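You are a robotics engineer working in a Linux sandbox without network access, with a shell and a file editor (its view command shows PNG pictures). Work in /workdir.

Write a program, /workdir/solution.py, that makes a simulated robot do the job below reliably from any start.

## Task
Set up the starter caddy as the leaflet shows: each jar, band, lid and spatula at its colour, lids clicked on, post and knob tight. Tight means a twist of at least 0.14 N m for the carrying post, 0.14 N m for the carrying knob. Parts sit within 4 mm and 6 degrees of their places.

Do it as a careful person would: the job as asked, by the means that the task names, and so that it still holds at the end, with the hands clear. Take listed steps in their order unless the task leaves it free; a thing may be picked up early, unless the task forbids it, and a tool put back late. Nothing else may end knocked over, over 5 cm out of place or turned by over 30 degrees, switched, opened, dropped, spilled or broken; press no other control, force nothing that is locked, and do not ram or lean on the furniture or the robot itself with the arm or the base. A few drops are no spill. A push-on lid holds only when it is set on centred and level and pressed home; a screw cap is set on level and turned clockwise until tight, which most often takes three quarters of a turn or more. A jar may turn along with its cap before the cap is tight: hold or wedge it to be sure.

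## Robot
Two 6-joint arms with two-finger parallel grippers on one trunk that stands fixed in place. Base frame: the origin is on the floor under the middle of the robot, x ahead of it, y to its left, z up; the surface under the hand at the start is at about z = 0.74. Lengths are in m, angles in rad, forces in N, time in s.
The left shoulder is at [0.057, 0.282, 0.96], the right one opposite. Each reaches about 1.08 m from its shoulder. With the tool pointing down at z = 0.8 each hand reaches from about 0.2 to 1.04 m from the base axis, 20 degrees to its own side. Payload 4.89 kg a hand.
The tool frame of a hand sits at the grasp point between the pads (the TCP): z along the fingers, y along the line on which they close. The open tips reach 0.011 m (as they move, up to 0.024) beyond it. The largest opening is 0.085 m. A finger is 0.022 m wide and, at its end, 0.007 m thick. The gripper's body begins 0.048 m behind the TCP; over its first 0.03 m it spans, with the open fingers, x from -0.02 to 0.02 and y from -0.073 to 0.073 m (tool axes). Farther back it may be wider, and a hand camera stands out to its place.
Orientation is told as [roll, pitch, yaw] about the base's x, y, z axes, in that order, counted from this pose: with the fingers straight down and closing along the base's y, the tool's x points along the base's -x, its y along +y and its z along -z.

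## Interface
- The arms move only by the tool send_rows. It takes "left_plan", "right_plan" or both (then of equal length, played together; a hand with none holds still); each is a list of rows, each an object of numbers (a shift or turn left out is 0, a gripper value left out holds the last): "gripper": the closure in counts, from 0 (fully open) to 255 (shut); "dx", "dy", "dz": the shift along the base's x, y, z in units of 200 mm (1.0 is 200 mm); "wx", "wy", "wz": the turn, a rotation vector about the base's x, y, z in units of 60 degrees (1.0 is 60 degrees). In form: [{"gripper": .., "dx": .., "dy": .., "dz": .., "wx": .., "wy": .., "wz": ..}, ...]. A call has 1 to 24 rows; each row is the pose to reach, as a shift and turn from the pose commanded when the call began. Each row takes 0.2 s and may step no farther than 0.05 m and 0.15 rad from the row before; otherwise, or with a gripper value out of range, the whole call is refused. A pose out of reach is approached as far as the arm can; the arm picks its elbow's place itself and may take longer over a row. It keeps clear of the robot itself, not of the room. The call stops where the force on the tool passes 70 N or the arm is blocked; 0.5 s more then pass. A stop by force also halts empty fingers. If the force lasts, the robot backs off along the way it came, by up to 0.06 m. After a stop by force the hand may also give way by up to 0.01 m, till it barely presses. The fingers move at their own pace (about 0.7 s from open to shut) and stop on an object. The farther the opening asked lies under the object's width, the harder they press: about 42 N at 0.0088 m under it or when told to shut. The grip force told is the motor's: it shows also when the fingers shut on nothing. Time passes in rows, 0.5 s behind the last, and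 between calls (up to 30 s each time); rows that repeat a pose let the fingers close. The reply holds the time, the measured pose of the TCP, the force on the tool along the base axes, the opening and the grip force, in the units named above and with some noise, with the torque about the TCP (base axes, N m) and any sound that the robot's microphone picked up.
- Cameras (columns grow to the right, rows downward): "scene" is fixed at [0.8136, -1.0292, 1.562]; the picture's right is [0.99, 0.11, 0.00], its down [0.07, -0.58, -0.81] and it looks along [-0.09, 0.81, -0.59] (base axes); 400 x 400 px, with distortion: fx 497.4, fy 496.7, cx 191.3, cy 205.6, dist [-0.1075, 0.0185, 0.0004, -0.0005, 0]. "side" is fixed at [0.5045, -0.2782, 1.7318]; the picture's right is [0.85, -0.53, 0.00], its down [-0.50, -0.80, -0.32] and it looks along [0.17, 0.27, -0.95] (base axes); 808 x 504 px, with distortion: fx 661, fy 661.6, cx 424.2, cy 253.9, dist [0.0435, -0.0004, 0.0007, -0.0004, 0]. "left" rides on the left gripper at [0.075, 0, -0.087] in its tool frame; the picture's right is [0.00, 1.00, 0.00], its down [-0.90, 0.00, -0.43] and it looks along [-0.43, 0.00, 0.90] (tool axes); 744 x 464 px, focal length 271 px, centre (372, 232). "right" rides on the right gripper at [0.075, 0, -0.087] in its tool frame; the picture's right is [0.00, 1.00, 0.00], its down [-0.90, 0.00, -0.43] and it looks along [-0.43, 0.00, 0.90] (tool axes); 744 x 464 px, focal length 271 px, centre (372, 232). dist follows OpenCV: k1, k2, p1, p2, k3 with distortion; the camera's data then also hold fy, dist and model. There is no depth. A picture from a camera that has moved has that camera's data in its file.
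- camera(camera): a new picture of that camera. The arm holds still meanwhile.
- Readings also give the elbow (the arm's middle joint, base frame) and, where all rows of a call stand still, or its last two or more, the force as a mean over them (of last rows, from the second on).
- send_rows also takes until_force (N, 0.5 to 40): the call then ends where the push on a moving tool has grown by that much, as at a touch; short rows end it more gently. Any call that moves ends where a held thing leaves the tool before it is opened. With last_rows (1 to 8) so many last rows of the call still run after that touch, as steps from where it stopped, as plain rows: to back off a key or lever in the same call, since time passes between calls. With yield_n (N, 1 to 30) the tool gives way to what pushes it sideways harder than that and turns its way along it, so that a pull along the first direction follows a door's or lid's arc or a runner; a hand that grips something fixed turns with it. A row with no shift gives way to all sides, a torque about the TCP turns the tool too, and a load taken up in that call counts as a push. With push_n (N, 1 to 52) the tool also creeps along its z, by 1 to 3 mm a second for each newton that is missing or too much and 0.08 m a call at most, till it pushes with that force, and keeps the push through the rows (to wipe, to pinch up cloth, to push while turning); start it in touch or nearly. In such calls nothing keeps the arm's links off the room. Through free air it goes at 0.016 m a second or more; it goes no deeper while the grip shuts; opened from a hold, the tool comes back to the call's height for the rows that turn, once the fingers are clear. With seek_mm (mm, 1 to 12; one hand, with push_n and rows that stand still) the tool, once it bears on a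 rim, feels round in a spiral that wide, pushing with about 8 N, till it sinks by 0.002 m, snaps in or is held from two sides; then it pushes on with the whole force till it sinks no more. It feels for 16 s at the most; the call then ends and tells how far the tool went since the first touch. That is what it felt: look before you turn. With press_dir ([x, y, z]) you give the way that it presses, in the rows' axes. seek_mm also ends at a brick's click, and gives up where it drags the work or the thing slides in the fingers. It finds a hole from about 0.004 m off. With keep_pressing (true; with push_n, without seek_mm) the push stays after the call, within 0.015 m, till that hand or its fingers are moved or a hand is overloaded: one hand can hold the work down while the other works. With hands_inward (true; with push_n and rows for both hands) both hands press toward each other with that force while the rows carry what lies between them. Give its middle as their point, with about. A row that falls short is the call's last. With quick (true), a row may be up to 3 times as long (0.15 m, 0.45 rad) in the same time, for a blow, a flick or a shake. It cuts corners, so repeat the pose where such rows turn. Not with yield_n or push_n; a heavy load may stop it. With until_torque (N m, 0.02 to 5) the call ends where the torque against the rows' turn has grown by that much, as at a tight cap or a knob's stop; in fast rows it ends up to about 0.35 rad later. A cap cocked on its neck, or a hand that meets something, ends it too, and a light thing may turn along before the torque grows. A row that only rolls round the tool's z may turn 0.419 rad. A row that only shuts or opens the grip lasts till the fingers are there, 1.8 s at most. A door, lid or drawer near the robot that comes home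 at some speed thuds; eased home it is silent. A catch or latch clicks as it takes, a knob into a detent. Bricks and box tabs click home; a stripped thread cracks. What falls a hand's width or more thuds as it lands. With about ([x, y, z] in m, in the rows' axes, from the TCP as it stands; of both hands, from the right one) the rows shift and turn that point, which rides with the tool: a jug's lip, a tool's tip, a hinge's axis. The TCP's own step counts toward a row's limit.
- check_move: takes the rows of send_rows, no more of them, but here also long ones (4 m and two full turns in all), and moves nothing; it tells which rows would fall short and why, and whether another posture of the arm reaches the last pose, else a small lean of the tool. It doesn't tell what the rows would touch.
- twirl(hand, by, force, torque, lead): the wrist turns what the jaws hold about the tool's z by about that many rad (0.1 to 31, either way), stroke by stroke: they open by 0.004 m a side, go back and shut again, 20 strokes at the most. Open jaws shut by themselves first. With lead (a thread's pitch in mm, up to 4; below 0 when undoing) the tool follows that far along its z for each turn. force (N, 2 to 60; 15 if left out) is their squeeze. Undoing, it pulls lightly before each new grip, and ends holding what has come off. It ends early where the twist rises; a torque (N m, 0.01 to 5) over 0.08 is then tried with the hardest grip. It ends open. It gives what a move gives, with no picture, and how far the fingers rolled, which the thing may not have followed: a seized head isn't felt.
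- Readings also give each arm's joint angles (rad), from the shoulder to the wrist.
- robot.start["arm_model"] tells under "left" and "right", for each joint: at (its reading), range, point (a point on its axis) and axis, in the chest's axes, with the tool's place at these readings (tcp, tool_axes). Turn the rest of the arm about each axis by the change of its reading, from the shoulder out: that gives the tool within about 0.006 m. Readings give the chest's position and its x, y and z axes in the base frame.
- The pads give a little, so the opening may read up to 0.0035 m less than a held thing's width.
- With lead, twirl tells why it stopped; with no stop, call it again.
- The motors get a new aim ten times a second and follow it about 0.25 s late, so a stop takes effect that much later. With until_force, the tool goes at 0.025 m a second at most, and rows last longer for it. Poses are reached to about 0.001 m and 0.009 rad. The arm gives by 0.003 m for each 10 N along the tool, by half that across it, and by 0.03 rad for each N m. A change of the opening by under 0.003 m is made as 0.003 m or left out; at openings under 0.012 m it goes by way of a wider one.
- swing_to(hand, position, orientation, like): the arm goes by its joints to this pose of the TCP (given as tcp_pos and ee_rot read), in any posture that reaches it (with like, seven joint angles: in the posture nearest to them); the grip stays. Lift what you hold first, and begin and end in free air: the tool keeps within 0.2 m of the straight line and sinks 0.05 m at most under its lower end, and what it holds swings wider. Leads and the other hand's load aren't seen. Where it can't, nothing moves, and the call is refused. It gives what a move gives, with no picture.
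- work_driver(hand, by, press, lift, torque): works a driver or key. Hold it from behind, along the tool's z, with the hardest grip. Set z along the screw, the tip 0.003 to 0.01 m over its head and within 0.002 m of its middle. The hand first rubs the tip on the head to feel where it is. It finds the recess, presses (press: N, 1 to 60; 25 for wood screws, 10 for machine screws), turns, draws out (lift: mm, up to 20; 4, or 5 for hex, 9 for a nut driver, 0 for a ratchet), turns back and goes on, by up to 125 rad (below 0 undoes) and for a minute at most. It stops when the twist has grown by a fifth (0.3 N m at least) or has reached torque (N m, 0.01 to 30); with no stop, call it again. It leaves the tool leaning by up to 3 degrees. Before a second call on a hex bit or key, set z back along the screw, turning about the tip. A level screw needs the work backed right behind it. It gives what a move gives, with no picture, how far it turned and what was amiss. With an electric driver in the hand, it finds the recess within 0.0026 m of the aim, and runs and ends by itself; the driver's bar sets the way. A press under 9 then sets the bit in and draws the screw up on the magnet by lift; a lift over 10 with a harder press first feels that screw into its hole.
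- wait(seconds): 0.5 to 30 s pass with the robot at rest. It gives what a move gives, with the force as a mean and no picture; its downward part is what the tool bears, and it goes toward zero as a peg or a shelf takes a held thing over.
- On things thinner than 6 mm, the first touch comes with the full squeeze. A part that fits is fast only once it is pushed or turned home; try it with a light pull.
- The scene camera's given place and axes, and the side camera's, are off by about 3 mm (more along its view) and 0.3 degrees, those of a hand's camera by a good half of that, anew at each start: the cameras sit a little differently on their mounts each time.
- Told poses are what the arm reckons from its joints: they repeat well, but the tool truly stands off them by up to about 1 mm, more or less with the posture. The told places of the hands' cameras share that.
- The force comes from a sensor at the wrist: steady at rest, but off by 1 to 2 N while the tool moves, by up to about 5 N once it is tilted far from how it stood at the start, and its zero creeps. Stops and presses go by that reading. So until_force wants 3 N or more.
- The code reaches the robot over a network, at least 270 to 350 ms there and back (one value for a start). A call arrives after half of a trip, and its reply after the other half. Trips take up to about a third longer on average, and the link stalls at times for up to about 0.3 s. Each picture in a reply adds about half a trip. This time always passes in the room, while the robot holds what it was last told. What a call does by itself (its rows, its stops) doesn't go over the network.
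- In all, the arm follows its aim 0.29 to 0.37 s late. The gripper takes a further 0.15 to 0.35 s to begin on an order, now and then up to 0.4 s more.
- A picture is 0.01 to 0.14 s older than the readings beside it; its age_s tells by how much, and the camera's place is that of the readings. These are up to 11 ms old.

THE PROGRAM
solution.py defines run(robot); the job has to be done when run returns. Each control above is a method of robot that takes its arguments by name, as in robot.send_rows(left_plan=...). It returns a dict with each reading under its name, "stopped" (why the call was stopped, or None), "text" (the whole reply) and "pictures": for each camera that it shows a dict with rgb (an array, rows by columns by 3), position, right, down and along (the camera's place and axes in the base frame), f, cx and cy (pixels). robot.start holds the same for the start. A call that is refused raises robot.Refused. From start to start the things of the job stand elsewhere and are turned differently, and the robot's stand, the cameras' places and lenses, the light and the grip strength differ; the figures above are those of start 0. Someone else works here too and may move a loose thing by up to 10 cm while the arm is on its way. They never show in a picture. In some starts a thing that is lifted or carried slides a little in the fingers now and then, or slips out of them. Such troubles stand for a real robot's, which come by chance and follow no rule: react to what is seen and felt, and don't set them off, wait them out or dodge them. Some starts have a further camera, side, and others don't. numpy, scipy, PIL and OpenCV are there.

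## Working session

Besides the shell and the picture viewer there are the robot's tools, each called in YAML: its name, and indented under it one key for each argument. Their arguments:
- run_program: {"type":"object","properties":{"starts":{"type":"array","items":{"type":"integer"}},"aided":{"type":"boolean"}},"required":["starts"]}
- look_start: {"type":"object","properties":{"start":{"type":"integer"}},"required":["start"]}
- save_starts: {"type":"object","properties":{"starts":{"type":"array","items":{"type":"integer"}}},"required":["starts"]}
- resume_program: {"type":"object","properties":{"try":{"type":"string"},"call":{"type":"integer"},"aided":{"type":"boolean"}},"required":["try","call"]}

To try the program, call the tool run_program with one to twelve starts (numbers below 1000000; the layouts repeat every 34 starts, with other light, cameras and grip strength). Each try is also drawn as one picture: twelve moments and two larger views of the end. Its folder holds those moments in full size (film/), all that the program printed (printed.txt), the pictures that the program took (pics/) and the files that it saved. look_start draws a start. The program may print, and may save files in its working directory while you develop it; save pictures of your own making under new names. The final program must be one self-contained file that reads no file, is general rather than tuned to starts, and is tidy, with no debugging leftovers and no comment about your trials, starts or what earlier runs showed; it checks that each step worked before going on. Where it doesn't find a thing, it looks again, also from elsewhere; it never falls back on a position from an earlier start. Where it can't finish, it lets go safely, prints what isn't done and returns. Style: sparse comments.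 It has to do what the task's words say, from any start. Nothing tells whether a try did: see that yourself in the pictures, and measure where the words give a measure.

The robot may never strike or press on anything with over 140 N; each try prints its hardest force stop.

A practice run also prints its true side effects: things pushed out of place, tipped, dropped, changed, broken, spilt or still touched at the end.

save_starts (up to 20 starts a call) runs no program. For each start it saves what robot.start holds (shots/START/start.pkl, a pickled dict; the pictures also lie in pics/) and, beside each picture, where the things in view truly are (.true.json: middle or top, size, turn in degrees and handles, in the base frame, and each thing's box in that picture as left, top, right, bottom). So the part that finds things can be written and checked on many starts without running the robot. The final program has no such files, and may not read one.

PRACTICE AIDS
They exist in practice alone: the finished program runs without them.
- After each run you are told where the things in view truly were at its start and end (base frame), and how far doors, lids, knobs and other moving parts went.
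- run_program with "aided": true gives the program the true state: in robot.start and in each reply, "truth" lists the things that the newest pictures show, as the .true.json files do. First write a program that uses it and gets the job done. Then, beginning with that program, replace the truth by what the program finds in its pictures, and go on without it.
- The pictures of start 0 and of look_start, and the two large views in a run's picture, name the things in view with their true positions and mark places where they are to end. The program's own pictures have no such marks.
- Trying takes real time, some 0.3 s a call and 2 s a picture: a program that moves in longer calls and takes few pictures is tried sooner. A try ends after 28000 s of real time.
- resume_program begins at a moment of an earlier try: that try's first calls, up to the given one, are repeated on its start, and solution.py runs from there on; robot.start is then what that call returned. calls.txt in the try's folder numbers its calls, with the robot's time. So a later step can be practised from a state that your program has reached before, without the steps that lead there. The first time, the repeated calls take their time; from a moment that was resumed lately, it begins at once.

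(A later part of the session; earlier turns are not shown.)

```bash
cd /workdir && cat src/35*.py src/40*.py
```

```text
# ---------------------------------------------------------------- finding things

WORK_AREA = vec(0.2, -0.62), vec(1.2, 0.62)
ON_TABLE = vec(0.01, 0.01, 0, 0, 0, 0.1)


def grid(low, high, step, height=TABLE):
    xs, ys = np.arange(low[0], high[0] + 1e-6, step), np.arange(low[1], high[1] + 1e-6, step)
    return np.stack([*np.meshgrid(xs, ys), np.full((len(ys), len(xs)), height)], -1)


def coverage(views, mask, points):
    """How much the pictures show of one colour at these points."""
    total, seen = 0, 0.5
    for view in views:
        pixels = view.project(points)
        shown = view.open_at(pixels)
        total, seen = total + shown * view.mask_at(mask, pixels), seen + shown
    return total / seen


def promising(views, mask, area, height, size, step, most, allowed=None):
    """The places at one height where a patch of a colour and size stands out most."""
    cells = grid(*area, step, height)
    share, wide = coverage(views, mask, cells), int(size / step) // 2 * 2 + 1
    share = (cv2.blur(share, (wide, wide)) - 0.7 * cv2.blur(share, (2 * wide + 5, 2 * wide + 5))).ravel()
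    cells = cells.reshape(-1, 3)[np.argsort(-share)[:min((share > 0.02).sum(), 8 * most)]]
    return (cells[allowed(cells)] if allowed else cells)[:most]


def crossed(places, rotations, anchor=0.0):
    """Every rotation at every place, which lies on the thing's axis at the height `anchor`."""
    rotations = np.tile(rotations, (len(places), 1, 1)).reshape(-1, 3, 3)
    return Pose(np.repeat(places, len(rotations) // max(1, len(places)), 0) - anchor * rotations[:, :, 2], rotations)


def scores_of(outlines, poses, views, gap=2.5 * MM):
    chunks = [likeness(outlines, poses[k:k + 2000], views, gap) for k in range(0, len(poses.p) if views else 0, 2000)]
    return np.concatenate(chunks) if chunks else np.zeros(len(poses.p))


def best_of(outlines, poses, views, gap=2.5 * MM):
    scores = scores_of(outlines, poses, views, gap)
    return (poses[scores.argmax()], scores.max()) if len(scores) else (None, 0.0)


def around(pose, span, step, turns=(0.0,), anchor=0.0):
    middle = pose.apply(anchor * Z)
    return crossed(grid(middle - span, middle + span, step, middle[2]).reshape(-1, 3), spin(np.array(turns)) @ pose.R, anchor)


def seeing(views, points):
    return [view for view in views if view.open_at(view.project(np.atleast_2d(points))).any()]


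def find_base(base, views, area=WORK_AREA):
    places = promising(views, "wood", area, TABLE + BASE_TOP, 0.17, 8 * MM, 60) - BASE_TOP * Z
    pose, score = best_of(base.outlines, crossed(places, spin(np.arange(0, 360, 5) * DEG)), views, 5 * MM)
    if pose:
        pose, score = best_of(base.outlines, around(pose, 8 * MM, 2 * MM, np.arange(-4, 5) * DEG), views)
    return pose, score


def find_standing(part, views, area, allowed=None, floor=TABLE, axes=np.eye(3)):
    mask, anchor, size = part.clue
    places = promising(views, mask, area, floor + anchor, size, 3 * MM if size < 0.02 else 4 * MM, 900, allowed)
    pose, score = best_of(part.outlines, crossed(places, axes, anchor), seeing(views, places))
    return best_of(part.outlines, around(pose, 3 * MM, 1.5 * MM), views) if pose else (None, 0.0)


def find_stems(part, views, area, room):
    """The likeliest poses of the thermometer on the table, best first; `room` gives the distance to other things."""
    outlines, spheres, found = part.outlines + STEM_ON_TABLE, part.spheres(), []
    for height, slope in ((0.0095, 9.3 * DEG), (0.0158, 2.5 * DEG)):
        places = promising(views, "metal", area, TABLE + height, 0.004, 3 * MM, 900, lambda at: room(at) > 0)
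        chosen = seeing(views, places)
        poses = crossed(places, spin(np.arange(0, 360, 6) * DEG) @ turn((math.pi / 2 - slope) * Y), 0.05)
        poses = poses[np.argsort(-scores_of(STEM_ON_TABLE[:1], poses, chosen))[:5000]]
        poses = poses[(room(poses.apply(spheres[:, :3])) - spheres[:, 3]).min(1, initial=1) > -3 * MM]
        scores = scores_of(outlines, poses, chosen)
        for _ in range(6):
            if scores.max(initial=0) > 0:
                pose = poses[scores.argmax()]
                scores[(length(poses.p - pose.p) < 0.015) & (poses.R[:, :, 2] @ pose.R[:, 2] > 0.95)] = 0
                for span, step, wide in ((9 * MM, 3 * MM, 3 * DEG), (2 * MM, MM, DEG)):
                    pose, score = best_of(outlines, around(pose, span, step, np.arange(-2, 3) * wide, 0.05), chosen, 1.5 * MM)
                found.append((score, pose))
    return [pose for _, pose in sorted(found, key=lambda row: -row[0])]


def directions(step):
    """Rotations that point z every way, about `step` apart, with y level."""
    rows = [spin(math.pi * spaced(math.ceil(2 * math.pi * math.sin(tilt) / step))) @ turn(tilt * Y)
            for tilt in np.arange(step / 2, math.pi, step)]
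    return np.concatenate(rows)


def unrest(part, poses, room):
    """How far each pose is from one in which the part rests on something, without being in the table."""
    spheres = part.spheres()
    centres = poses.apply(spheres[:, :3])
    over_table = centres[..., 2] - TABLE - spheres[:, 3]
    gaps = np.maximum(0, np.minimum(room(centres) - spheres[:, 3], over_table))
    beside = (centres - centres.mean(1, keepdims=True)) @ radial(math.pi * spaced(8)).T
    return np.maximum((gaps[..., None] + 0.5 * np.maximum(0, -beside)).min(1).max(1), -over_table.min(1))


def find_anyhow(part, views, area, room):
    """The likeliest poses of a part that may lie or lean in any way; `room` gives the distance to other things."""
    mask, anchor, size = part.clue
    step, random = 4 * MM, np.random.default_rng(0)
    cells = np.stack([grid(*area, step, height) for height in TABLE + np.arange(0.003, 0.14, step)])
    share, wide = coverage(views, mask, cells), round(size / step) // 2 * 2 + 1
    share = uniform_filter(share, wide, mode="nearest") - 0.7 * uniform_filter(share, 2 * wide + 5, mode="nearest")
    peaks = (share == maximum_filter(share, 7)) & (share > 0.03)
    peaks = cells[peaks][np.argsort(-share[peaks])[:6]]
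    rotations = directions(12 * DEG if size > 0.02 else 8 * DEG)
    if part.kind == "spatula":
        rotations = np.concatenate([rotations @ spin(roll * DEG) for roll in (30, 90, 150)])
    starts, shift = [], max(3 * MM, size / 7)
    for peak in peaks:
        poses = crossed(peak + shift * np.vstack([np.zeros(3), np.eye(3), -np.eye(3)]), rotations, anchor)
        poses = poses[unrest(part, poses, room) < 0.01]
        scores = scores_of(part.outlines, poses, seeing(views, peak), max(2 * MM, size / 10))
        for _ in range(3 if len(scores) else 0):
            starts.append((scores.max(), poses[scores.argmax()]))
            scores[poses.R[:, :, 2] @ starts[-1][1].R[:, 2] > 0.85] = 0
    found = []
    for _, pose in sorted(starts, key=lambda row: -row[0])[:6]:
        for scale in (1.5, 1, 1, 0.7, 0.5, 0.35, 0.25, 0.15):
            jitter = random.normal(size=(400, 6)) * scale * np.linspace(0, 1, 400)[:, None]
            poses = pose @ Pose(anchor * Z + jitter[:, :3] * shift, turn(jitter[:, 3:] * 10 * DEG)) @ Pose(-anchor * Z)
            scores = scores_of(part.outlines, poses, views, max(1.5 * MM, scale * size / 15))
            pose = poses[np.argmax(scores * ramp(unrest(part, poses, room), 0.04, 0.003))]
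        found.append(pose)
    return found


def fit_held(part, pose, view, doubt, hidden):
    """The pose of a part in the fingers, in which it may have slid down or turned; `doubt` is that of its place across."""
    pads, rock = view.tool @ Pose(0.008 * Z), 0.02 if part.kind == "spatula" else 0.002
    best, quality = fit(part.outlines, pose, [view], vec(doubt, 0.0005, 0.0003, rock, 0.002, 0), hidden, pads)
    guesses = [(down, 0, vec(max(doubt, 0.001), 0.0005, 0.002, rock, 0.004, 0)) for down in (0.002, 0.0045, 0.007, 0.011)]
    guesses += [(down, angle * DEG, vec(0.0015, 0.0005, 0.002, rock, 0.04, 0))
                for angle in (-3, 3, -7, 7, -12, 12, -18, 18) for down in (0.0, 0.004, 0.008)]

    def unlikely(down, angle):
        return 0.04 + 8 * abs(down) + 0.1 * (abs(angle) > DEG) + 0.6 * abs(angle)

    for down, angle, spread in guesses:
        if quality + unlikely(down, angle) < 0.95:
            start = (pads.nudged(vec(0, 0, 0, 0, angle, 0)) @ pads.inverse() @ pose).shifted(-down * Z)
            moved, share = fit(part.outlines, start, [view], spread, hidden, pads)
            share -= unlikely(moved.p[2] - pose.p[2], length(turn_between(pose.R, moved.R)))
            if share > quality:
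                best, quality = moved, share
    return best, quality


def raised_points(views):
    """Textured spots that two pictures agree on, in space."""
    sift, features = cv2.SIFT_create(1200, contrastThreshold=0.02), []
    for view in views:
        keys, looks = sift.detectAndCompute(cv2.cvtColor(view.rgb, cv2.COLOR_RGB2GRAY), view.free)
        if len(keys) > 10:
            features.append((view.pose.p, view.rays(np.array([key.pt for key in keys])), unit(np.sqrt(looks))))
    points = [np.zeros((0, 3))]
    for (eye, rays, looks), (other_eye, other_rays, other_looks) in itertools.combinations(features, 2):
        apart = other_eye - eye
        alike = (np.abs(unit(np.cross(rays, apart)) @ other_rays.T) < 0.012) * (looks @ other_looks.T)
        match, best = alike.argmax(1), alike.max(1)
        alike[np.arange(len(match)), match] = 0
        cos = dot(rays, other_rays[match])
        depth = (rays @ apart - cos * (other_rays[match] @ apart)) / (1 - cos ** 2 + 1e-9)
        good = (best > 0.88) & (1 - best < 0.7 * (1 - alike.max(1))) & (cos < 0.99) & (depth > 0.08)
        points.append((eye + rays * depth[:, None])[good])
    points = np.vstack(points)
    return points[(points[:, 2] > TABLE + 0.035) & (points[:, 2] < TABLE + 0.3)]


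def leaning_plane(points, headings):
    """The leaflet's plane with the most points on it (x along its foot, y up its face), and those points' x."""
    backward = radial(headings)
    depth = backward @ points.T - (points[:, 2] - TABLE) * math.tan(LEAN_OF_LEAFLETS)
    votes = np.array([np.histogram(row, 500, (0, 2))[0] for row in depth], np.float32)
    way, step = np.unravel_index(cv2.blur(votes, (3, 1)).argmax(), votes.shape)
    plane = Pose(backward[way] * (step + 0.5) * 0.004 + TABLE * Z,
                 spin(headings[way] - math.pi / 2) @ turn((math.pi / 2 - LEAN_OF_LEAFLETS) * X))

    def moved(x):
        return Pose(plane.p + x[0] * backward[way], spin(x[1]) @ plane.R)

    plane = moved(adjust(lambda x: moved(x).inverse().apply(points)[:, 2] / MM, vec(0.02, 0.03), np.zeros(2), 4, 5))
    local = plane.inverse().apply(points)
    return plane @ Pose(0.1515 * Y), local[np.abs(local[:, 2]) < 0.006, 0]


def find_leaflets(views):
    """The caddy's leaflet, placed by its coloured top view, and any other that stands in line with it."""
    points = raised_points(views)
    plane, spread = leaning_plane(points, np.arange(-90, 91) * DEG)
    if len(spread) < 25:
        return []
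    first = make_leaflet()
    first.pose, _ = best_of(first.outlines, plane @ Pose(np.outer(np.median(spread) + np.arange(-0.2, 0.2, 0.002), X)), views)
    leaflets, local = [first], first.pose.inverse().apply(points)
    for side in (-1, 1):
        beside = points[(side * local[:, 0] > 0.24) & (np.abs(local[:, 2]) < 0.15)]
        plane, spread = leaning_plane(beside, heading(-first.pose.R[:, 2]) + np.arange(-12, 13) * DEG)
        if len(spread) >= 8:
            leaflets.append(make_leaflet())
            leaflets[-1].pose = plane @ Pose((np.sort(spread * side)[1] + 0.17) * side * X)
    return leaflets


# ---------------------------------------------------------------- what stands where

STICKS = ("post", "spatula", "pen", "thermometer")
THREAD_TURNS, PITCH = {"post": 3, "knob": 6}, 1.25 * MM
HOVER = 0.012
LIKELY, SURE = 0.33, 0.45


def tilt_of(pose):
    return np.arccos(np.clip(pose.R[..., 2, 2], -1, 1))


def upright(pose):
    return tilt_of(pose) < 9 * DEG


class Seat:
    """Where a part's foot goes on the base, and how far it sinks in to get there."""

    def __init__(self, at, floor, mouth):
        self.place, self.depth = vec(*at, floor), mouth - floor


class World:
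    def __init__(self):
        self.base, self.rack = make_base(), make_rack()
        self.post, self.knob, self.pen, self.thermometer = make_post(), make_knob(), make_pen(), make_thermometer()
        self.jars, self.bands, self.lids, self.spatulas = (
            [make(colour) for colour in COLOURS] for make in (make_jar, make_band, make_lid, make_spatula))
        self.steps = [[self.post], [self.knob], self.jars, self.bands, self.lids, self.spatulas, [self.pen, self.thermometer]]
        self.parts = sum(self.steps, [])
        self.scenery, self.seated, self.homes, self.last_seen = [], {}, {}, {}
        self.seats = {self.post: Seat((0, 0), 0.0315, 0.0405), self.knob: Seat((0, 0), 0.1608, 0.1655),
                      self.pen: Seat(PEN_HOLE, FLOOR_OF_HOLES, BASE_TOP),
                      self.thermometer: Seat(THERMOMETER_HOLE, FLOOR_OF_HOLES, BASE_TOP)}
        self.needs = {self.knob: self.post}
        for colour, jar, band, lid, spatula in zip(COLOURS, self.jars, self.bands, self.lids, self.spatulas):
            well = CORNERS[colour] * WELL
            self.seats[jar] = Seat(well, FLOOR_OF_WELLS, BASE_TOP)
            self.seats[band] = Seat(well, FLOOR_OF_WELLS + 0.04, FLOOR_OF_WELLS + 0.078)
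            self.seats[lid] = Seat(well, FLOOR_OF_WELLS + 0.0663, FLOOR_OF_WELLS + 0.078)
            self.seats[spatula] = Seat(CORNERS[colour] * SPATULA_HOLE, FLOOR_OF_HOLES, BASE_TOP)
            self.needs.update({band: jar, lid: band})

    def goal(self, part):
        return self.base.pose @ Pose(self.seats[part].place)

    def in_place(self, part):
        local = self.goal(part).inverse() @ part.pose
        thread = THREAD_TURNS.get(part.kind, 0) * PITCH
        return (length(local.p[:2]) < 0.004 and -0.004 - thread < local.p[2] < 0.004 and upright(local)
                and (part.kind != "spatula" or abs(local.R[1, 0]) < math.sin(4 * DEG)))

    def put(self, part, pose):
        part.pose = pose
        self.homes.setdefault(part, pose)
        self.seated.pop(part, None)
        if self.in_place(part):
            self.seated[part] = self.base.pose.inverse() @ pose

    def lose(self, part):
        if part.pose:
            self.last_seen[part] = part.middle
        self.seated.pop(part, None)
        if part is not self.base:
            part.pose = None

    def set_base(self, pose):
        self.base.pose = pose
        for part, local in self.seated.items():
            part.pose = pose @ local

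    def things(self, skip=()):
        return [thing for thing in [self.base, self.rack, *self.parts, *self.scenery] if thing.pose and thing not in skip]

    def loose(self, skip=()):
        return [part for part in self.parts if part.pose and part not in self.seated and part not in skip]

    def distance(self, points, skip=(), within=0.1):
        """How far each point is from the nearest thing, up to `within`."""
        flat = points.reshape(-1, 3)
        best = np.broadcast_to(within, points.shape[:-1]).flatten()
        low, high = (flat - best[:, None]).min(0, initial=9), (flat + best[:, None]).max(0, initial=-9)
        for thing in self.things(skip):
            if (thing.pose.p + thing.extent > low).all() and (thing.pose.p - thing.extent < high).all():
                near = np.flatnonzero(length(flat - thing.pose.p) < thing.extent + best)
                best[near] = np.minimum(best[near], thing.distance(flat[near]))
        return best.reshape(points.shape[:-1])

    def gap(self, part, poses, skip=()):
        """The distance between other things and a part at each of the poses."""
        spheres = part.spheres()
        return (self.distance(poses.apply(spheres[:, :3]), (part, *skip), 0.05) - spheres[:, 3]).min(-1)

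    def floor(self, points):
        """The height of the table, base or rack at these points."""
        level = points * (1, 1, 0) + (TABLE + 0.01) * Z
        return TABLE + np.maximum(BASE_TOP * (self.base.distance(level) < 0.006), RACK_TOP * (self.rack.distance(level) < 0.006))

    def lift_for(self, part):
        """How far a part has to rise to be clear of what it stands in or beside."""
        lifts = np.arange(HOVER, 0.075, 0.002)
        return lifts[np.argmax(self.gap(part, part.pose.shifted(np.outer(lifts, Z))) > 0.009)]

    def neighbour(self, part, within):
        """The loose part that is nearest to this one as it is lifted."""
        spheres = part.spheres()
        points = part.pose.shifted(0.005 * Z).apply(spheres[:, :3])
        gaps = {other: (other.distance(points) - spheres[:, 3]).min() for other in self.loose((part,))}
        return min((other for other in gaps if gaps[other] < within), key=gaps.get, default=None)

    def resting_places(self, part):
        """Poses, each with its depth, in which a part can be left for a new grasp."""
        if part in self.homes and self.rack.distance(self.homes[part].p + MM * Z) < 0:
            yield self.homes[part], RACK_TOP - FLOOR_OF_HOLES
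        hull = cv2.convexHull(np.float32([home.p[:2] for home in self.homes.values()]))
        cells = np.array([cell for cell in grid(*WORK_AREA, 0.015).reshape(-1, 3)
                          if cv2.pointPolygonTest(hull, tuple(map(float, cell[:2])), True) > 0.015]).reshape(-1, 3)
        room = self.distance(cells + 0.01 * Z, (part,), 0.15)
        for _ in range(4 if len(cells) else 0):
            spot = cells[room.argmax()]
            room[length(cells - spot) < 0.1] = 0
            poses = [Pose(spot)] if part.kind in ("post", "knob", "jar", "band", "lid") else []
            if not poses or part.pose.R[2, 2] < -0.3:
                slope, height = (9.3 * DEG, 0.0103) if part is self.thermometer else (0, part.solids[0][0])
                axes = spin(math.pi * spaced(8)) @ turn((math.pi / 2 - slope) * Y) @ spin(math.pi / 2)
                poses += [Pose(spot + height * Z - part.height / 2 * R[:, 2], R) for R in axes]
            yield from ((pose, 0.0) for pose in poses if self.gap(part, pose) > 0.012)

    def hiding(self, *skip):
        """A test for points that other things hide from an eye."""
        def hidden(points, eye):
            steps = np.minimum.outer(np.arange(0.004, 0.2, 0.006), length(eye - points))
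            return (self.distance(points + steps[..., None] * unit(eye - points), (*skip, *self.bands), 0.01) < 0.0015).any(0)
        return hidden

    def vacant(self, part, margin=0.002):
        return lambda places: self.distance(places, (part,), 0.05) > margin

    def rivals(self, part):
        """Things that could be taken for this part."""
        rivals = [other for other in self.things((part,)) if other.clue and other.clue[0] == part.clue[0]] + self.scenery
        if part.colour:
            rivals.append(make_box(self.base.pose @ Pose((*CORNERS[part.colour] * LABEL, BASE_TOP)), LABEL_SIZE, 0))
        return rivals + [self.rack] * (part.clue[0] == "brown")

    def refine(self, part, pose, views, spread=None):
        """Fits a part to the pictures, as far as the way it rests leaves it free."""
        if spread is None and upright(pose):
            lean = 0.04 if part is self.thermometer else 0.005 * (part.kind in STICKS)
            spread = vec(0.003, 0.003, 0, lean, lean, 0.05 * (part.kind == "spatula"))
        pivot = pose if upright(pose) else Pose(pose.apply(part.height / 2 * Z))
        return fit(part.outlines, pose, seeing(views, pose.apply(np.outer((0, 0.5, 1), Z) * part.height)),
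                   vec(0.003, 0.003, 0.001, 0.03, 0.03, 0.05) if spread is None else spread, self.hiding(part), pivot)

    def merit(self, part, pose, views):
        outlines = part.outlines + STEM_ON_TABLE * (part is self.thermometer and pose.p[2] < TABLE + 0.02 and not upright(pose))
        return likeness(outlines, Pose.stack([pose]), views, 1.5 * MM, self.hiding(part))[0]

    def holes(self, part):
        """Every pose in which the part could stand in or on something made for its kind."""
        if part.kind in ("band", "lid"):
            height = self.seats[part].place[2] - FLOOR_OF_WELLS
            return [jar.pose @ Pose(height * Z) for jar in self.jars if jar.pose]
        sunk = THREAD_TURNS.get(part.kind, 0) * PITCH
        return [self.goal(other).shifted(-down * Z) for other in self.parts if other.kind == part.kind for down in {0, sunk}]

    def in_rack(self, part, views):
        slots = self.rack.pose @ Pose(grid((-0.002, -0.14), (0.002, 0.14), 2 * MM, FLOOR_OF_HOLES).reshape(-1, 3))
        others = [other.pose.p for other in self.things((part, self.rack))]
        return best_of(part.outlines, slots[length(slots.p[:, None] - others).min(1) > 0.025], views, 2 * MM)

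    def search(self, part, views, area):
        """The pose of a part that agrees best with the pictures, and how well."""
        def room(points):
            return self.distance(points, (part,), 0.03)

        cleared = [view.without(self.rivals(part)) for view in views]
        turns = np.arange(0, 180, 6) * DEG if part.kind == "spatula" else (0.0,)
        natural = [best_of(part.outlines, around(pose, 2 * MM, MM, turns), views)[0] for pose in self.holes(part)]
        if part.kind in STICKS:
            natural.append(self.in_rack(part, views)[0])
        if part.kind in ("post", "knob", "jar", "band", "lid"):
            natural += [find_standing(part, cleared, area, self.vacant(part), TABLE + up)[0] for up in (0, BASE_TOP)]
        if part is self.thermometer:
            natural += find_stems(part, [view.without(self.things((part,))) for view in views], area, room)[:3]
        odd = find_anyhow(part, cleared, area, room) if np.prod(area[1] - area[0]) < 0.3 else []
        found = [(0.0, None)]
        for pose, odds in [(pose, 1.0) for pose in natural if pose] + [(pose, 0.9) for pose in odd]:
            pose, quality = self.refine(part, pose, views, None if odds == 1 else np.repeat((0.003, 0.04), 3))
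            odds *= ramp(unrest(part, Pose.stack([pose]), room)[0], 0.015, 0.004)
            odds *= ramp(self.gap(part, pose, (self.base, self.rack, self.post, *self.jars * (part.kind != "jar"))), -0.01, -0.003)
            found.append((odds * self.merit(part, pose, views) ** 0.7 * quality ** 0.3, pose))
            dbg('      cand', len(found), round(odds, 2), round(self.merit(part, pose, views), 2), round(quality, 2), mm(pose.p), round(tilt_of(pose) / DEG))  #DBG
        score, pose = max(found, key=lambda row: row[0])
        if part.kind == "band" and pose and pose.R[2, 2] < 0:
            pose = pose @ Pose(part.height * Z, DOWN)
        return pose, score

    def follow(self, part, views):
        """Finds a standing part that has been moved a little way. True if it was found."""
        near = part.pose.p[:2] - 0.13, part.pose.p[:2] + 0.13
        pose, score = find_standing(part, views, near, self.vacant(part, 0.6 * part.radius))
        if score > SURE:
            self.put(part, self.refine(part, pose, views)[0])
        return score > SURE

    def check_loose(self, views, skip):
        """Notices standing parts that are no longer where they were."""
        for part in self.loose(skip):
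            if part.kind not in STICKS and upright(part.pose):
                points = part.pose.apply(part.spheres()[:, :3])
                clear = [view for view in views if view.open_at(view.project(points)).all()
                         and not self.hiding(part)(points, view.pose.p).any()]
                if clear and best_of(part.outlines, around(part.pose, 6 * MM, 2 * MM), clear)[1] < 0.15:
                    dbg('    missing', part.name, self.follow(part, views))  #DBG
                    self.follow(part, views)

    def find_rack(self, views):
        tops = [find_standing(part, views, WORK_AREA, self.vacant(part), TABLE + FLOOR_OF_HOLES) for part in self.spatulas]
        tops = np.array([pose.p for pose, score in tops if score > SURE]).reshape(-1, 3)
        lines = [(np.sum(np.abs(np.cross(tops - a, unit(b - a))[:, 2]) < 0.008) + length(b - a), a, unit(b - a))
                 for a, b in itertools.combinations(tops, 2)]
        if not lines:
            return
        _, middle, along = max(lines, key=lambda row: row[0])
        axes = spin(heading(along) - math.pi / 2)
        if (middle - self.base.pose.p) @ axes[:, 0] < 0:
            axes = spin(math.pi) @ axes
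        places = middle - FLOOR_OF_HOLES * Z + np.outer(np.arange(-0.16, 0.16, 0.002), along)
        pose, score = best_of(self.rack.outlines, crossed(places, axes), views)
        if score > 0.2:
            self.rack.pose, _ = self.refine(self.rack, pose, views, ON_TABLE)
            # The other kit stands behind the rack.
            self.scenery.append(make_box(self.rack.pose @ Pose((0.16, -0.045, 0)), (0.1, 0.155), 0.07))

    def find_parts(self, views):
        for part in [*self.spatulas, self.post, self.pen]:
            pose, score = self.in_rack(part, views)
            dbg('found', part.name, round(score, 2))  #DBG
            if score > SURE:
                self.put(part, self.refine(part, pose, views, ON_TABLE * (1, 1, 0, 0, 0, 0))[0])
        for part in [*self.jars, *self.bands, *self.lids, self.knob]:
            pose, score = find_standing(part, views, WORK_AREA, self.vacant(part, 0.6 * part.radius))
            dbg('found', part.name, round(score, 2))  #DBG
            if score > LIKELY:
                self.put(part, self.refine(part, pose, views)[0])
```

```bash
cd /workdir && cat src/50*.py src/60*.py
```

```text
# ---------------------------------------------------------------- moving an arm

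FULL_OPENING = 0.0852
TIGHT = 0.25
VIA_HEIGHTS = (0, 0.012, 0.035, 0.06, 0.09, 0.12, 0.16, 0.2, 0.26)


class Lost(Trouble):
    """A part is not where it was thought to be."""

    def __init__(self, part, how):
        super().__init__(f"the {part.name} {how}")
        self.part = part


def between(start, goal, yaw, shares):
    """Poses from start to goal that turn by `yaw` about the vertical and swing no more than they must."""
    swing = turn_between(np.eye(3), align(goal.R[2], start.R[2]))
    return Pose(start.p + np.outer(shares, goal.p - start.p), spin(yaw * shares) @ start.R @ turn(np.outer(shares, swing)))


def least_yaw(start, goal):
    return turn_between(start.R @ align(goal.R[2], start.R[2]), goal.R)[2]


def steps(start, goal, yaw, shift, angle):
    turning = abs(yaw) + math.acos(min(1, start.R[2] @ goal.R[2]))
    return max(1, math.ceil(length(goal.p - start.p) / shift), math.ceil(turning / angle))


class Arm:
    def __init__(self, robot, name, world):
        self.robot, self.name, self.world = robot, name, world
        self.links = Links(robot.start, name)
        self.rest = Pose((0.42, 0.44 * self.links.side, 1.1), DOWN)
        self.other_arm = np.vstack([self.rest.p + 0.05 * Z, self.links.solve(self.rest)[3][::2]]) * (1, -1, 1)
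        self.mount, self.whites = np.zeros(6), []
        self.held = self.in_hand = self.taken_from = None
        self.held_width = FULL_OPENING
        self.heard = ""
        self.read(robot.start)
        self.aim, self.from_camera = self.tool, camera_pose(robot.start["pictures"][name]).inverse() @ self.tool

    @property
    def resting(self):
        return length(self.aim.p - self.rest.p) < 0.01

    def read(self, reply):
        self.reply = reply
        self.tool = Pose(reply[f"{self.name}_tcp_pos"],
                         Rotation.from_euler("xyz", reply[f"{self.name}_ee_rot"]).as_matrix() @ DOWN)
        self.opening = float(np.clip(reply[f"{self.name}_gripper_width"], 0, FULL_OPENING))
        self.heard += "".join(line for line in reply["text"].splitlines() if line.startswith("heard"))
        if self.held:
            self.held.pose = self.tool @ self.in_hand
            if "left the tool" in (reply["stopped"] or "") or self.opening < self.held_width - min(0.005, self.held_width / 2):
                part, self.held, self.aim = self.held, None, self.tool
                raise Lost(part, "slipped out of the fingers")

    def picture(self):
        picture = self.robot.camera(camera=self.name)["pictures"][self.name]
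        self.tool = camera_pose(picture) @ self.from_camera
        if self.held:
            self.held.pose = self.tool @ self.in_hand
        return View(picture, self)

    def twirl(self, angle):
        """Screws on what is between the fingers. True if it has come tight."""
        self.read(self.robot.twirl(hand=self.name, by=angle, force=20, torque=TIGHT, lead=PITCH / MM))
        self.aim = self.tool
        dbg('  twirl', round(self.reply['time']), mm(self.tool.p), said(self.reply))  #DBG
        return "rose to the torque" in (self.reply["stopped"] or "")

    def send(self, poses, opening=None, **options):
        """Plays rows through these poses. True if it ran to their end."""
        rows = []
        for pose in poses:
            values = [*(pose.p - self.aim.p) / 0.2, *turn_between(self.aim.R, pose.R) / (60 * DEG)]
            rows.append(dict(zip(("dx", "dy", "dz", "wx", "wy", "wz"), map(float, values))))
            if opening is not None:
                rows[-1]["gripper"] = int(np.clip(round(255 * (1 - opening / FULL_OPENING)), 0, 255))
        try:
            self.read(self.robot.send_rows(**{f"{self.name}_plan": rows}, **options))
        except self.robot.Refused as refusal:
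            raise Trouble(f"a move was refused: {refusal}")
        miss, twist = self.tool.p - poses[-1].p, turn_between(poses[-1].R, self.tool.R)
        arrived = not self.reply["stopped"] and length(miss) < 0.004 and length(twist) < 0.04
        self.aim = Pose(poses[-1].p + 0.2 * miss, turn(0.2 * twist) @ poses[-1].R) if arrived else self.tool
        return arrived

    def grip(self, opening):
        self.send([self.aim], opening)

    def move(self, goal, yaw=None, opening=None, pause=2, again=True):
        """Goes straight to a pose through free air and stays for `pause` rows."""
        yaw = least_yaw(self.aim, goal) if yaw is None else yaw
        count = steps(self.aim, goal, yaw, *((0.025, 0.11) if self.held else (0.04, 0.14)))
        shares = np.arange(1, count + 1) / count
        if count > 1:
            shares = np.concatenate([[0.4], np.arange(1, count), [count - 0.35, count]]) / count
        shares = np.concatenate([shares, np.ones(pause)])
        poses = between(self.aim, goal, yaw, shares)
        for rows in np.array_split(np.arange(len(shares)), math.ceil(len(shares) / 24)):
            if not self.send([poses[k] for k in rows], opening):
                if self.reply["stopped"] or not again:
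                    raise Trouble(f"the {self.name} arm fell short: {self.reply['stopped'] or 'out of reach'}")
                left = yaw * (1 - shares[rows[-1]])
                return self.move(goal, left + wrap(least_yaw(self.aim, goal) - left), opening, pause, False)

    def shift(self, by, pause=1):
        self.move(self.aim.shifted(by), pause=pause)

    def feel(self, by, force=4, step=0.002):
        """Moves by a shift till something is touched. True if it was."""
        count = math.ceil(length(by) / step)
        for rows in np.array_split(np.arange(1, count + 1), math.ceil(count / 24)):
            if not self.send([self.aim.shifted(by * (k - rows[0] + 1) / count) for k in rows], until_force=force):
                return True
        return False

    def settle(self, point, goal, axes=(1, 1, 0)):
        """Brings a point that rides with the tool onto the goal, as nearly as the joints' steps allow."""
        for enough in (0.3, 0.35, 0.4, 0.5, 0.6, 0.7):
            miss = (goal - self.tool.apply(point)) * axes
            if length(miss) < enough * MM:
                break
            self.shift(miss * (1 if length(miss) > 1.5 * MM else 0.75))

    def clearance(self, tools, opening, skip=(), load=None):
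        """The least gap to the room at each tool pose; -1 where the arm cannot stand so."""
        spare, roll, bend, links = self.links.solve(tools)
        gap = np.full(len(spare), -1.0)
        able = (spare > 0.008) & (spare < 0.55) & (np.abs(roll) < 2.85) & (bend < 62 * DEG) & (tools.p[:, 0] > 0.25)
        if able.any():
            hand = hand_spheres(opening)
            hand[PADS:, 3] += 0.003
            hand = np.vstack([hand, np.zeros((0, 4)) if load is None else load])
            points = np.concatenate([tools[able].apply(hand[:, :3]), links[able]], 1)
            radii = np.concatenate([hand[:, 3], Links.RADII + 0.01])
            room = self.world.distance(points, skip, radii + 0.03)
            room = np.minimum(room, 4 * (points[..., 2] - TABLE - radii) + radii)
            room = np.minimum(room, length(points[..., None, :] - self.other_arm).min(-1) - 0.09)
            gap[able] = (room - radii).min(1)
        return gap

    def load(self):
        if self.held:
            spheres = self.held.spheres()
            return np.column_stack([self.in_hand.apply(spheres[:, :3]), spheres[:, 3]])

    def route(self, start, goal, opening, margin=0.018):
        """The shortest clear way, as legs of (pose, yaw), by way of a point near each end."""
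        skip, load = (self.held,), self.load()
        _, rolls, _, _ = self.links.solve(Pose.stack([start, goal]))
        yaw = least_yaw(start, goal)
        wanted = wrap(heading(goal.p - self.links.shoulder) - heading(start.p - self.links.shoulder)) - (rolls[1] - rolls[0])
        yaw += 2 * math.pi * round((wanted - yaw) / (2 * math.pi))
        ends = np.minimum(self.clearance(Pose.stack([start, goal]), opening, skip, load) - 0.003, 0.006)

        def blocked(first, last, turning):
            count = steps(first, last, turning, 0.012, 0.1)
            poses = between(first, last, turning, np.arange(1, count + 1) / count)
            needed = np.minimum(*(gap + 0.25 * length((poses.p - end.p)[:, :2]) for gap, end in zip(ends, (start, goal))))
            lack = np.clip(needed, -0.02, margin) - self.clearance(poses, opening, skip, load)
            return poses.p[lack.argmax()] if lack.max() > 0 else None

        aside = np.vstack([np.zeros(3), 0.045 * radial(math.pi * spaced(8)), 0.12 * radial(math.pi * spaced(12)),
                           0.22 * radial(math.pi * spaced(8))])
        offsets = np.array([side + up * Z for side in aside for up in VIA_HEIGHTS])
        vias = [end.shifted(offsets) for end in (start, goal)]
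        vias = [via[(self.clearance(via, opening, skip, load) >= margin) | (length(offsets) == 0)] for via in vias]
        first, last = vias[0].p, vias[1].p
        cost = (length(first - start.p)[:, None] + length(first[:, None] - last) + length(last - goal.p)
                + 0.4 * length((first - start.p)[:, None, :2]) + 0.4 * length((last - goal.p)[:, :2])
                + (2.0 if self.held else 0.3) * np.maximum(first[:, None, 2], last[:, 2]))
        leaves = functools.cache(lambda k: blocked(start, vias[0][k], 0) is None)
        arrives = functools.cache(lambda k: blocked(vias[1][k], goal, 0) is None)
        for _ in range(500):
            a, b = np.unravel_index(cost.argmin(), cost.shape)
            if not np.isfinite(cost[a, b]):
                break
            if not leaves(a):
                cost[a] = np.inf
            elif not arrives(b):
                cost[:, b] = np.inf
            elif (spot := blocked(vias[0][a], vias[1][b], yaw)) is None:
                return [(vias[0][a], 0), (vias[1][b], yaw), (goal, 0)]
            else:
                line, offset = last - first[:, None], spot - first[:, None]
                nearest = line * np.clip(dot(offset, line) / (dot(line, line) + 1e-9), 0, 1)[..., None]
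                cost += 0.3 * ramp(length(nearest - offset), 0.02, 0)
                cost[a, b] = np.inf
        return None

    def travel(self, goal, opening=None):
        widest = max(self.opening, opening or 0)
        legs = self.route(self.aim, goal, widest) or self.route(self.aim, goal, widest, 0.008)
        if not legs:
            raise Trouble(f"no clear way for the {self.name} arm")
        for pose, yaw in legs:
            if length(pose.p - self.aim.p) > 0.002 or abs(yaw) > 0.005 or length(turn_between(self.aim.R, pose.R)) > 0.012:
                self.move(pose, yaw + wrap(least_yaw(self.aim, pose) - yaw), opening, 2 * (length(pose.p - goal.p) < 0.002))
        if opening is not None and abs(self.opening - opening) > 0.002:
            self.grip(opening)


# ---------------------------------------------------------------- choosing a grasp

ALL_ROUND = np.arange(0, 360, 10) * DEG
ALL_LEANS = np.arange(-180, 180, 7.5) * DEG
STEEPEST = 55 * DEG


class Hold:
    """Where the pads go: the width and height there, how far the tips reach past it, and the way flat faces look."""

    def __init__(self, width, height, past, facing=None, cost=0.0):
        self.width, self.height, self.past, self.facing, self.cost = width, height, past, facing, cost


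HOLDS = {"post": [Hold(0.022, 0.106, 0.016), Hold(0.022, 0.06, 0.008, cost=2)],
         "knob": [Hold(0.034, 0.012, 0.008)],
         "jar": [Hold(0.048, 0.064, 0.011), Hold(0.0525, 0.025, 0.008, cost=3)],
         "band": [Hold(0.058, 0.007, 0.0045)],
         "lid": [Hold(0.055, 0.008, 0.005)],
         "spatula": [Hold(0.006, 0.117, 0.012, 0.0), Hold(0.021, 0.117, 0.012, math.pi / 2, 0.5), Hold(0.011, 0.06, 0.006, cost=4)],
         "pen": [Hold(0.014, 0.11, 0.014), Hold(0.013, 0.05, 0.006, cost=2)],
         "thermometer": [Hold(0.036, 0.105, 0.007), Hold(0.005, 0.078, 0.005, cost=2)]}
FINGERTIPS = Hold(0.02, 0.02, 0.0)


def backed(part, pose, tools, width, share=1.0):
    """The tool poses drawn back along the fingers till these are clear of the part."""
    spheres = part.spheres()
    highest = ((tools.inverse() @ pose).apply(spheres[:, :3])[..., 2] - spheres[:, 3]).min(-1)
    return tools @ Pose(np.multiply.outer(-share * np.clip(tip_reach(width) - highest + 0.03, 0.045, 0.1), Z))


def rate(arm, part, pose, tools, width, opening, lift):
    """The cost of each tool pose for taking or leaving a part at a pose: coming, going and `lift` upward."""
    lean = math.pi - tilt_of(tools)
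    gap = np.where(lean < STEEPEST, 1.0, -1.0)
    for checked, wide in ((tools, width), (tools, opening), (backed(part, pose, tools, width), opening),
                          (backed(part, pose, tools, width, 0.5), opening),
                          (tools.shifted(lift * Z), width), (tools.shifted(lift / 2 * Z), width)):
        live = gap > 0.001
        if live.any():
            gap[live] = np.minimum(gap[live], arm.clearance(checked[live], wide, (part,)))
    spare, roll, bend, _ = arm.links.solve(tools.shifted(lift * Z))
    cost = (2.5 * ramp(gap, 0.011, 0.001) ** 2 + 0.6 * ramp(spare, 0.05, 0.008) + 0.05 * roll ** 2
            + 0.5 * ramp(bend, 35 * DEG, 62 * DEG) + 0.25 * (lean / (20 * DEG)) ** 2 + 0.15 * (lean > 2 * DEG))
    return np.where(gap > 0.001, cost, np.inf), roll


class Ways:
    """The ways in which one arm can take a part at one hold, as tool poses in the part's frame with their costs."""

    def __init__(self, arm, part, hold, gap, leans=ALL_LEANS):
        self.arm, self.part, self.hold = arm, part, hold
        self.opening = min(FULL_OPENING, hold.width + 2 * gap)
        up = part.pose.R[2]
        spins = ALL_ROUND + heading(up) if hold.facing is None else vec(0, math.pi) + hold.facing
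        spins, leans = (a.ravel() for a in np.meshgrid(spins, leans))
        axes = pointing(spins, leans)
        possible = (up @ axes[:, :, 2].T < -math.cos(STEEPEST)) & (np.abs(up @ axes[:, :, 1].T) < 0.75)
        axes, leans = axes[possible], leans[possible]
        tools, rise, enough = self._above_floor(axes)
        hand = hand_spheres(hold.width)
        enough &= (part.distance((part.pose @ tools).apply(hand[:, :3])) - hand[:, 3]).min(1) > -0.002
        tools, leans, rise = tools[enough], leans[enough], rise[enough]
        cost, rolls = rate(arm, part, part.pose, part.pose @ tools, hold.width, self.opening, arm.world.lift_for(part))
        hides = (leans < -DEG) * (2.0 if part.kind == "thermometer" else 0.4)
        cost += hold.cost + hides + 100 * rise + 4 * (tools.R[:, :, 1] @ up) ** 2 + 0.5 * (gap < 0.008) + 0.15 * arm.resting
        order = np.argsort(cost)[:np.isfinite(cost).sum()]
        self.tools, self.leans, self.rolls, self.costs = tools[order], leans[order], rolls[order], cost[order]

    def _above_floor(self, axes):
        """Tool poses at the hold, raised where a pad's corner would meet the floor, and whether they still hold."""
        hold, pose = self.hold, self.part.pose
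        centre, up = pose.apply(hold.height * Z), pose.R[2] @ axes
        across = (hold.width / 2 + 0.004) * axes[:, :, 1] @ pose.R.T
        free = centre[2] - np.maximum(self.arm.world.floor(centre + across), self.arm.world.floor(centre - across))
        corner = -up[:, 2] * hold.past + np.abs(up[:, 0]) * 0.011
        steep = length(up[:, ::2])
        rise = np.maximum(0, corner + np.abs(up[:, 1]) * (self.opening / 2 + 0.007) + 0.002 - free) / steep
        shift = rise[:, None] * unit(up * (1, 0, 1)) - (tip_reach(hold.width) - hold.past) * Z
        return Pose(hold.height * Z, axes) @ Pose(shift), rise, corner / steep - rise > 0.003 - 0.18 * hold.width

    def plan(self, goal=None, depth=0.0, spins=ALL_ROUND):
        """The cheapest of them that also allows leaving the part at a goal, turned about its axis by one of `spins`."""
        if goal is None or not len(self.costs):
            return Plan(self, 0, self.costs[0]) if len(self.costs) else None
        rows = np.unique(self.leans, return_index=True)[1] if len(spins) > 2 else np.arange(len(self.costs))
        rows, spins = (a.ravel() for a in np.meshgrid(rows, spins))
        poses = goal @ Pose(np.zeros(3), spin(spins))
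        cost, rolls = rate(self.arm, self.part, poses, poses @ self.tools[rows], self.hold.width, self.hold.width + 0.01, depth + HOVER)
        cost += self.costs[rows] + 0.08 * np.abs(rolls - self.rolls[rows])
        return Plan(self, rows[cost.argmin()], cost.min(), goal, depth) if np.isfinite(cost.min()) else None


class Plan:
    """One way to take a part, and where to leave it."""

    def __init__(self, ways, row, cost, goal=None, depth=0.0):
        self.arm, self.part, self.hold, self.opening = ways.arm, ways.part, ways.hold, ways.opening
        self.tool, self.lean, self.cost, self.goal, self.depth = ways.tools[row], ways.leans[row], cost, goal, depth
        self.halfway = False

    @property
    def target(self):
        return self.part.pose @ self.tool

    @property
    def approach(self):
        return backed(self.part, self.part.pose, self.target, self.hold.width)


def cheapest(plans):
    return min(filter(None, plans), key=lambda plan: plan.cost, default=None)


def ways_to_take(arms, part):
    holds = [hold for hold in HOLDS[part.kind] if hold.cost < 1 or not upright(part.pose)]
    return [Ways(arm, part, hold, gap) for arm in arms for hold in holds for gap in (0.009, 0.005)]


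def spins_in_seat(part):
    return vec(0, math.pi) if part.kind == "spatula" else ALL_ROUND


def plan_to_seat(world, ways):
    return cheapest(way.plan(world.goal(way.part), world.seats[way.part].depth, spins_in_seat(way.part)) for way in ways)


def plan_to_carry(arms, world, part, aside=False):
    """The best way to bring a part to its seat, or else to a place where it can be taken better."""
    ways, now = ways_to_take(arms, part), part.pose
    best = None if aside else plan_to_seat(world, ways)
    if best and (best.cost < 6 or upright(now)):
        return best
    halfway = [cheapest(way.plan(pose, depth) for way in ways) for pose, depth in world.resting_places(part)]
    for plan in sorted(filter(None, halfway), key=lambda plan: plan.cost)[:16]:
        if best and plan.cost + 3 > best.cost:
            break
        part.pose = plan.goal
        then = plan_to_seat(world, ways_to_take(arms, part))
        part.pose = now
        if then or aside or plan.goal.R[2, 2] > now.R[2, 2] + 0.6:
            plan.halfway, plan.cost = True, plan.cost + 2 + (then.cost if then else 12)
            best = cheapest([best, plan])
    return best
```

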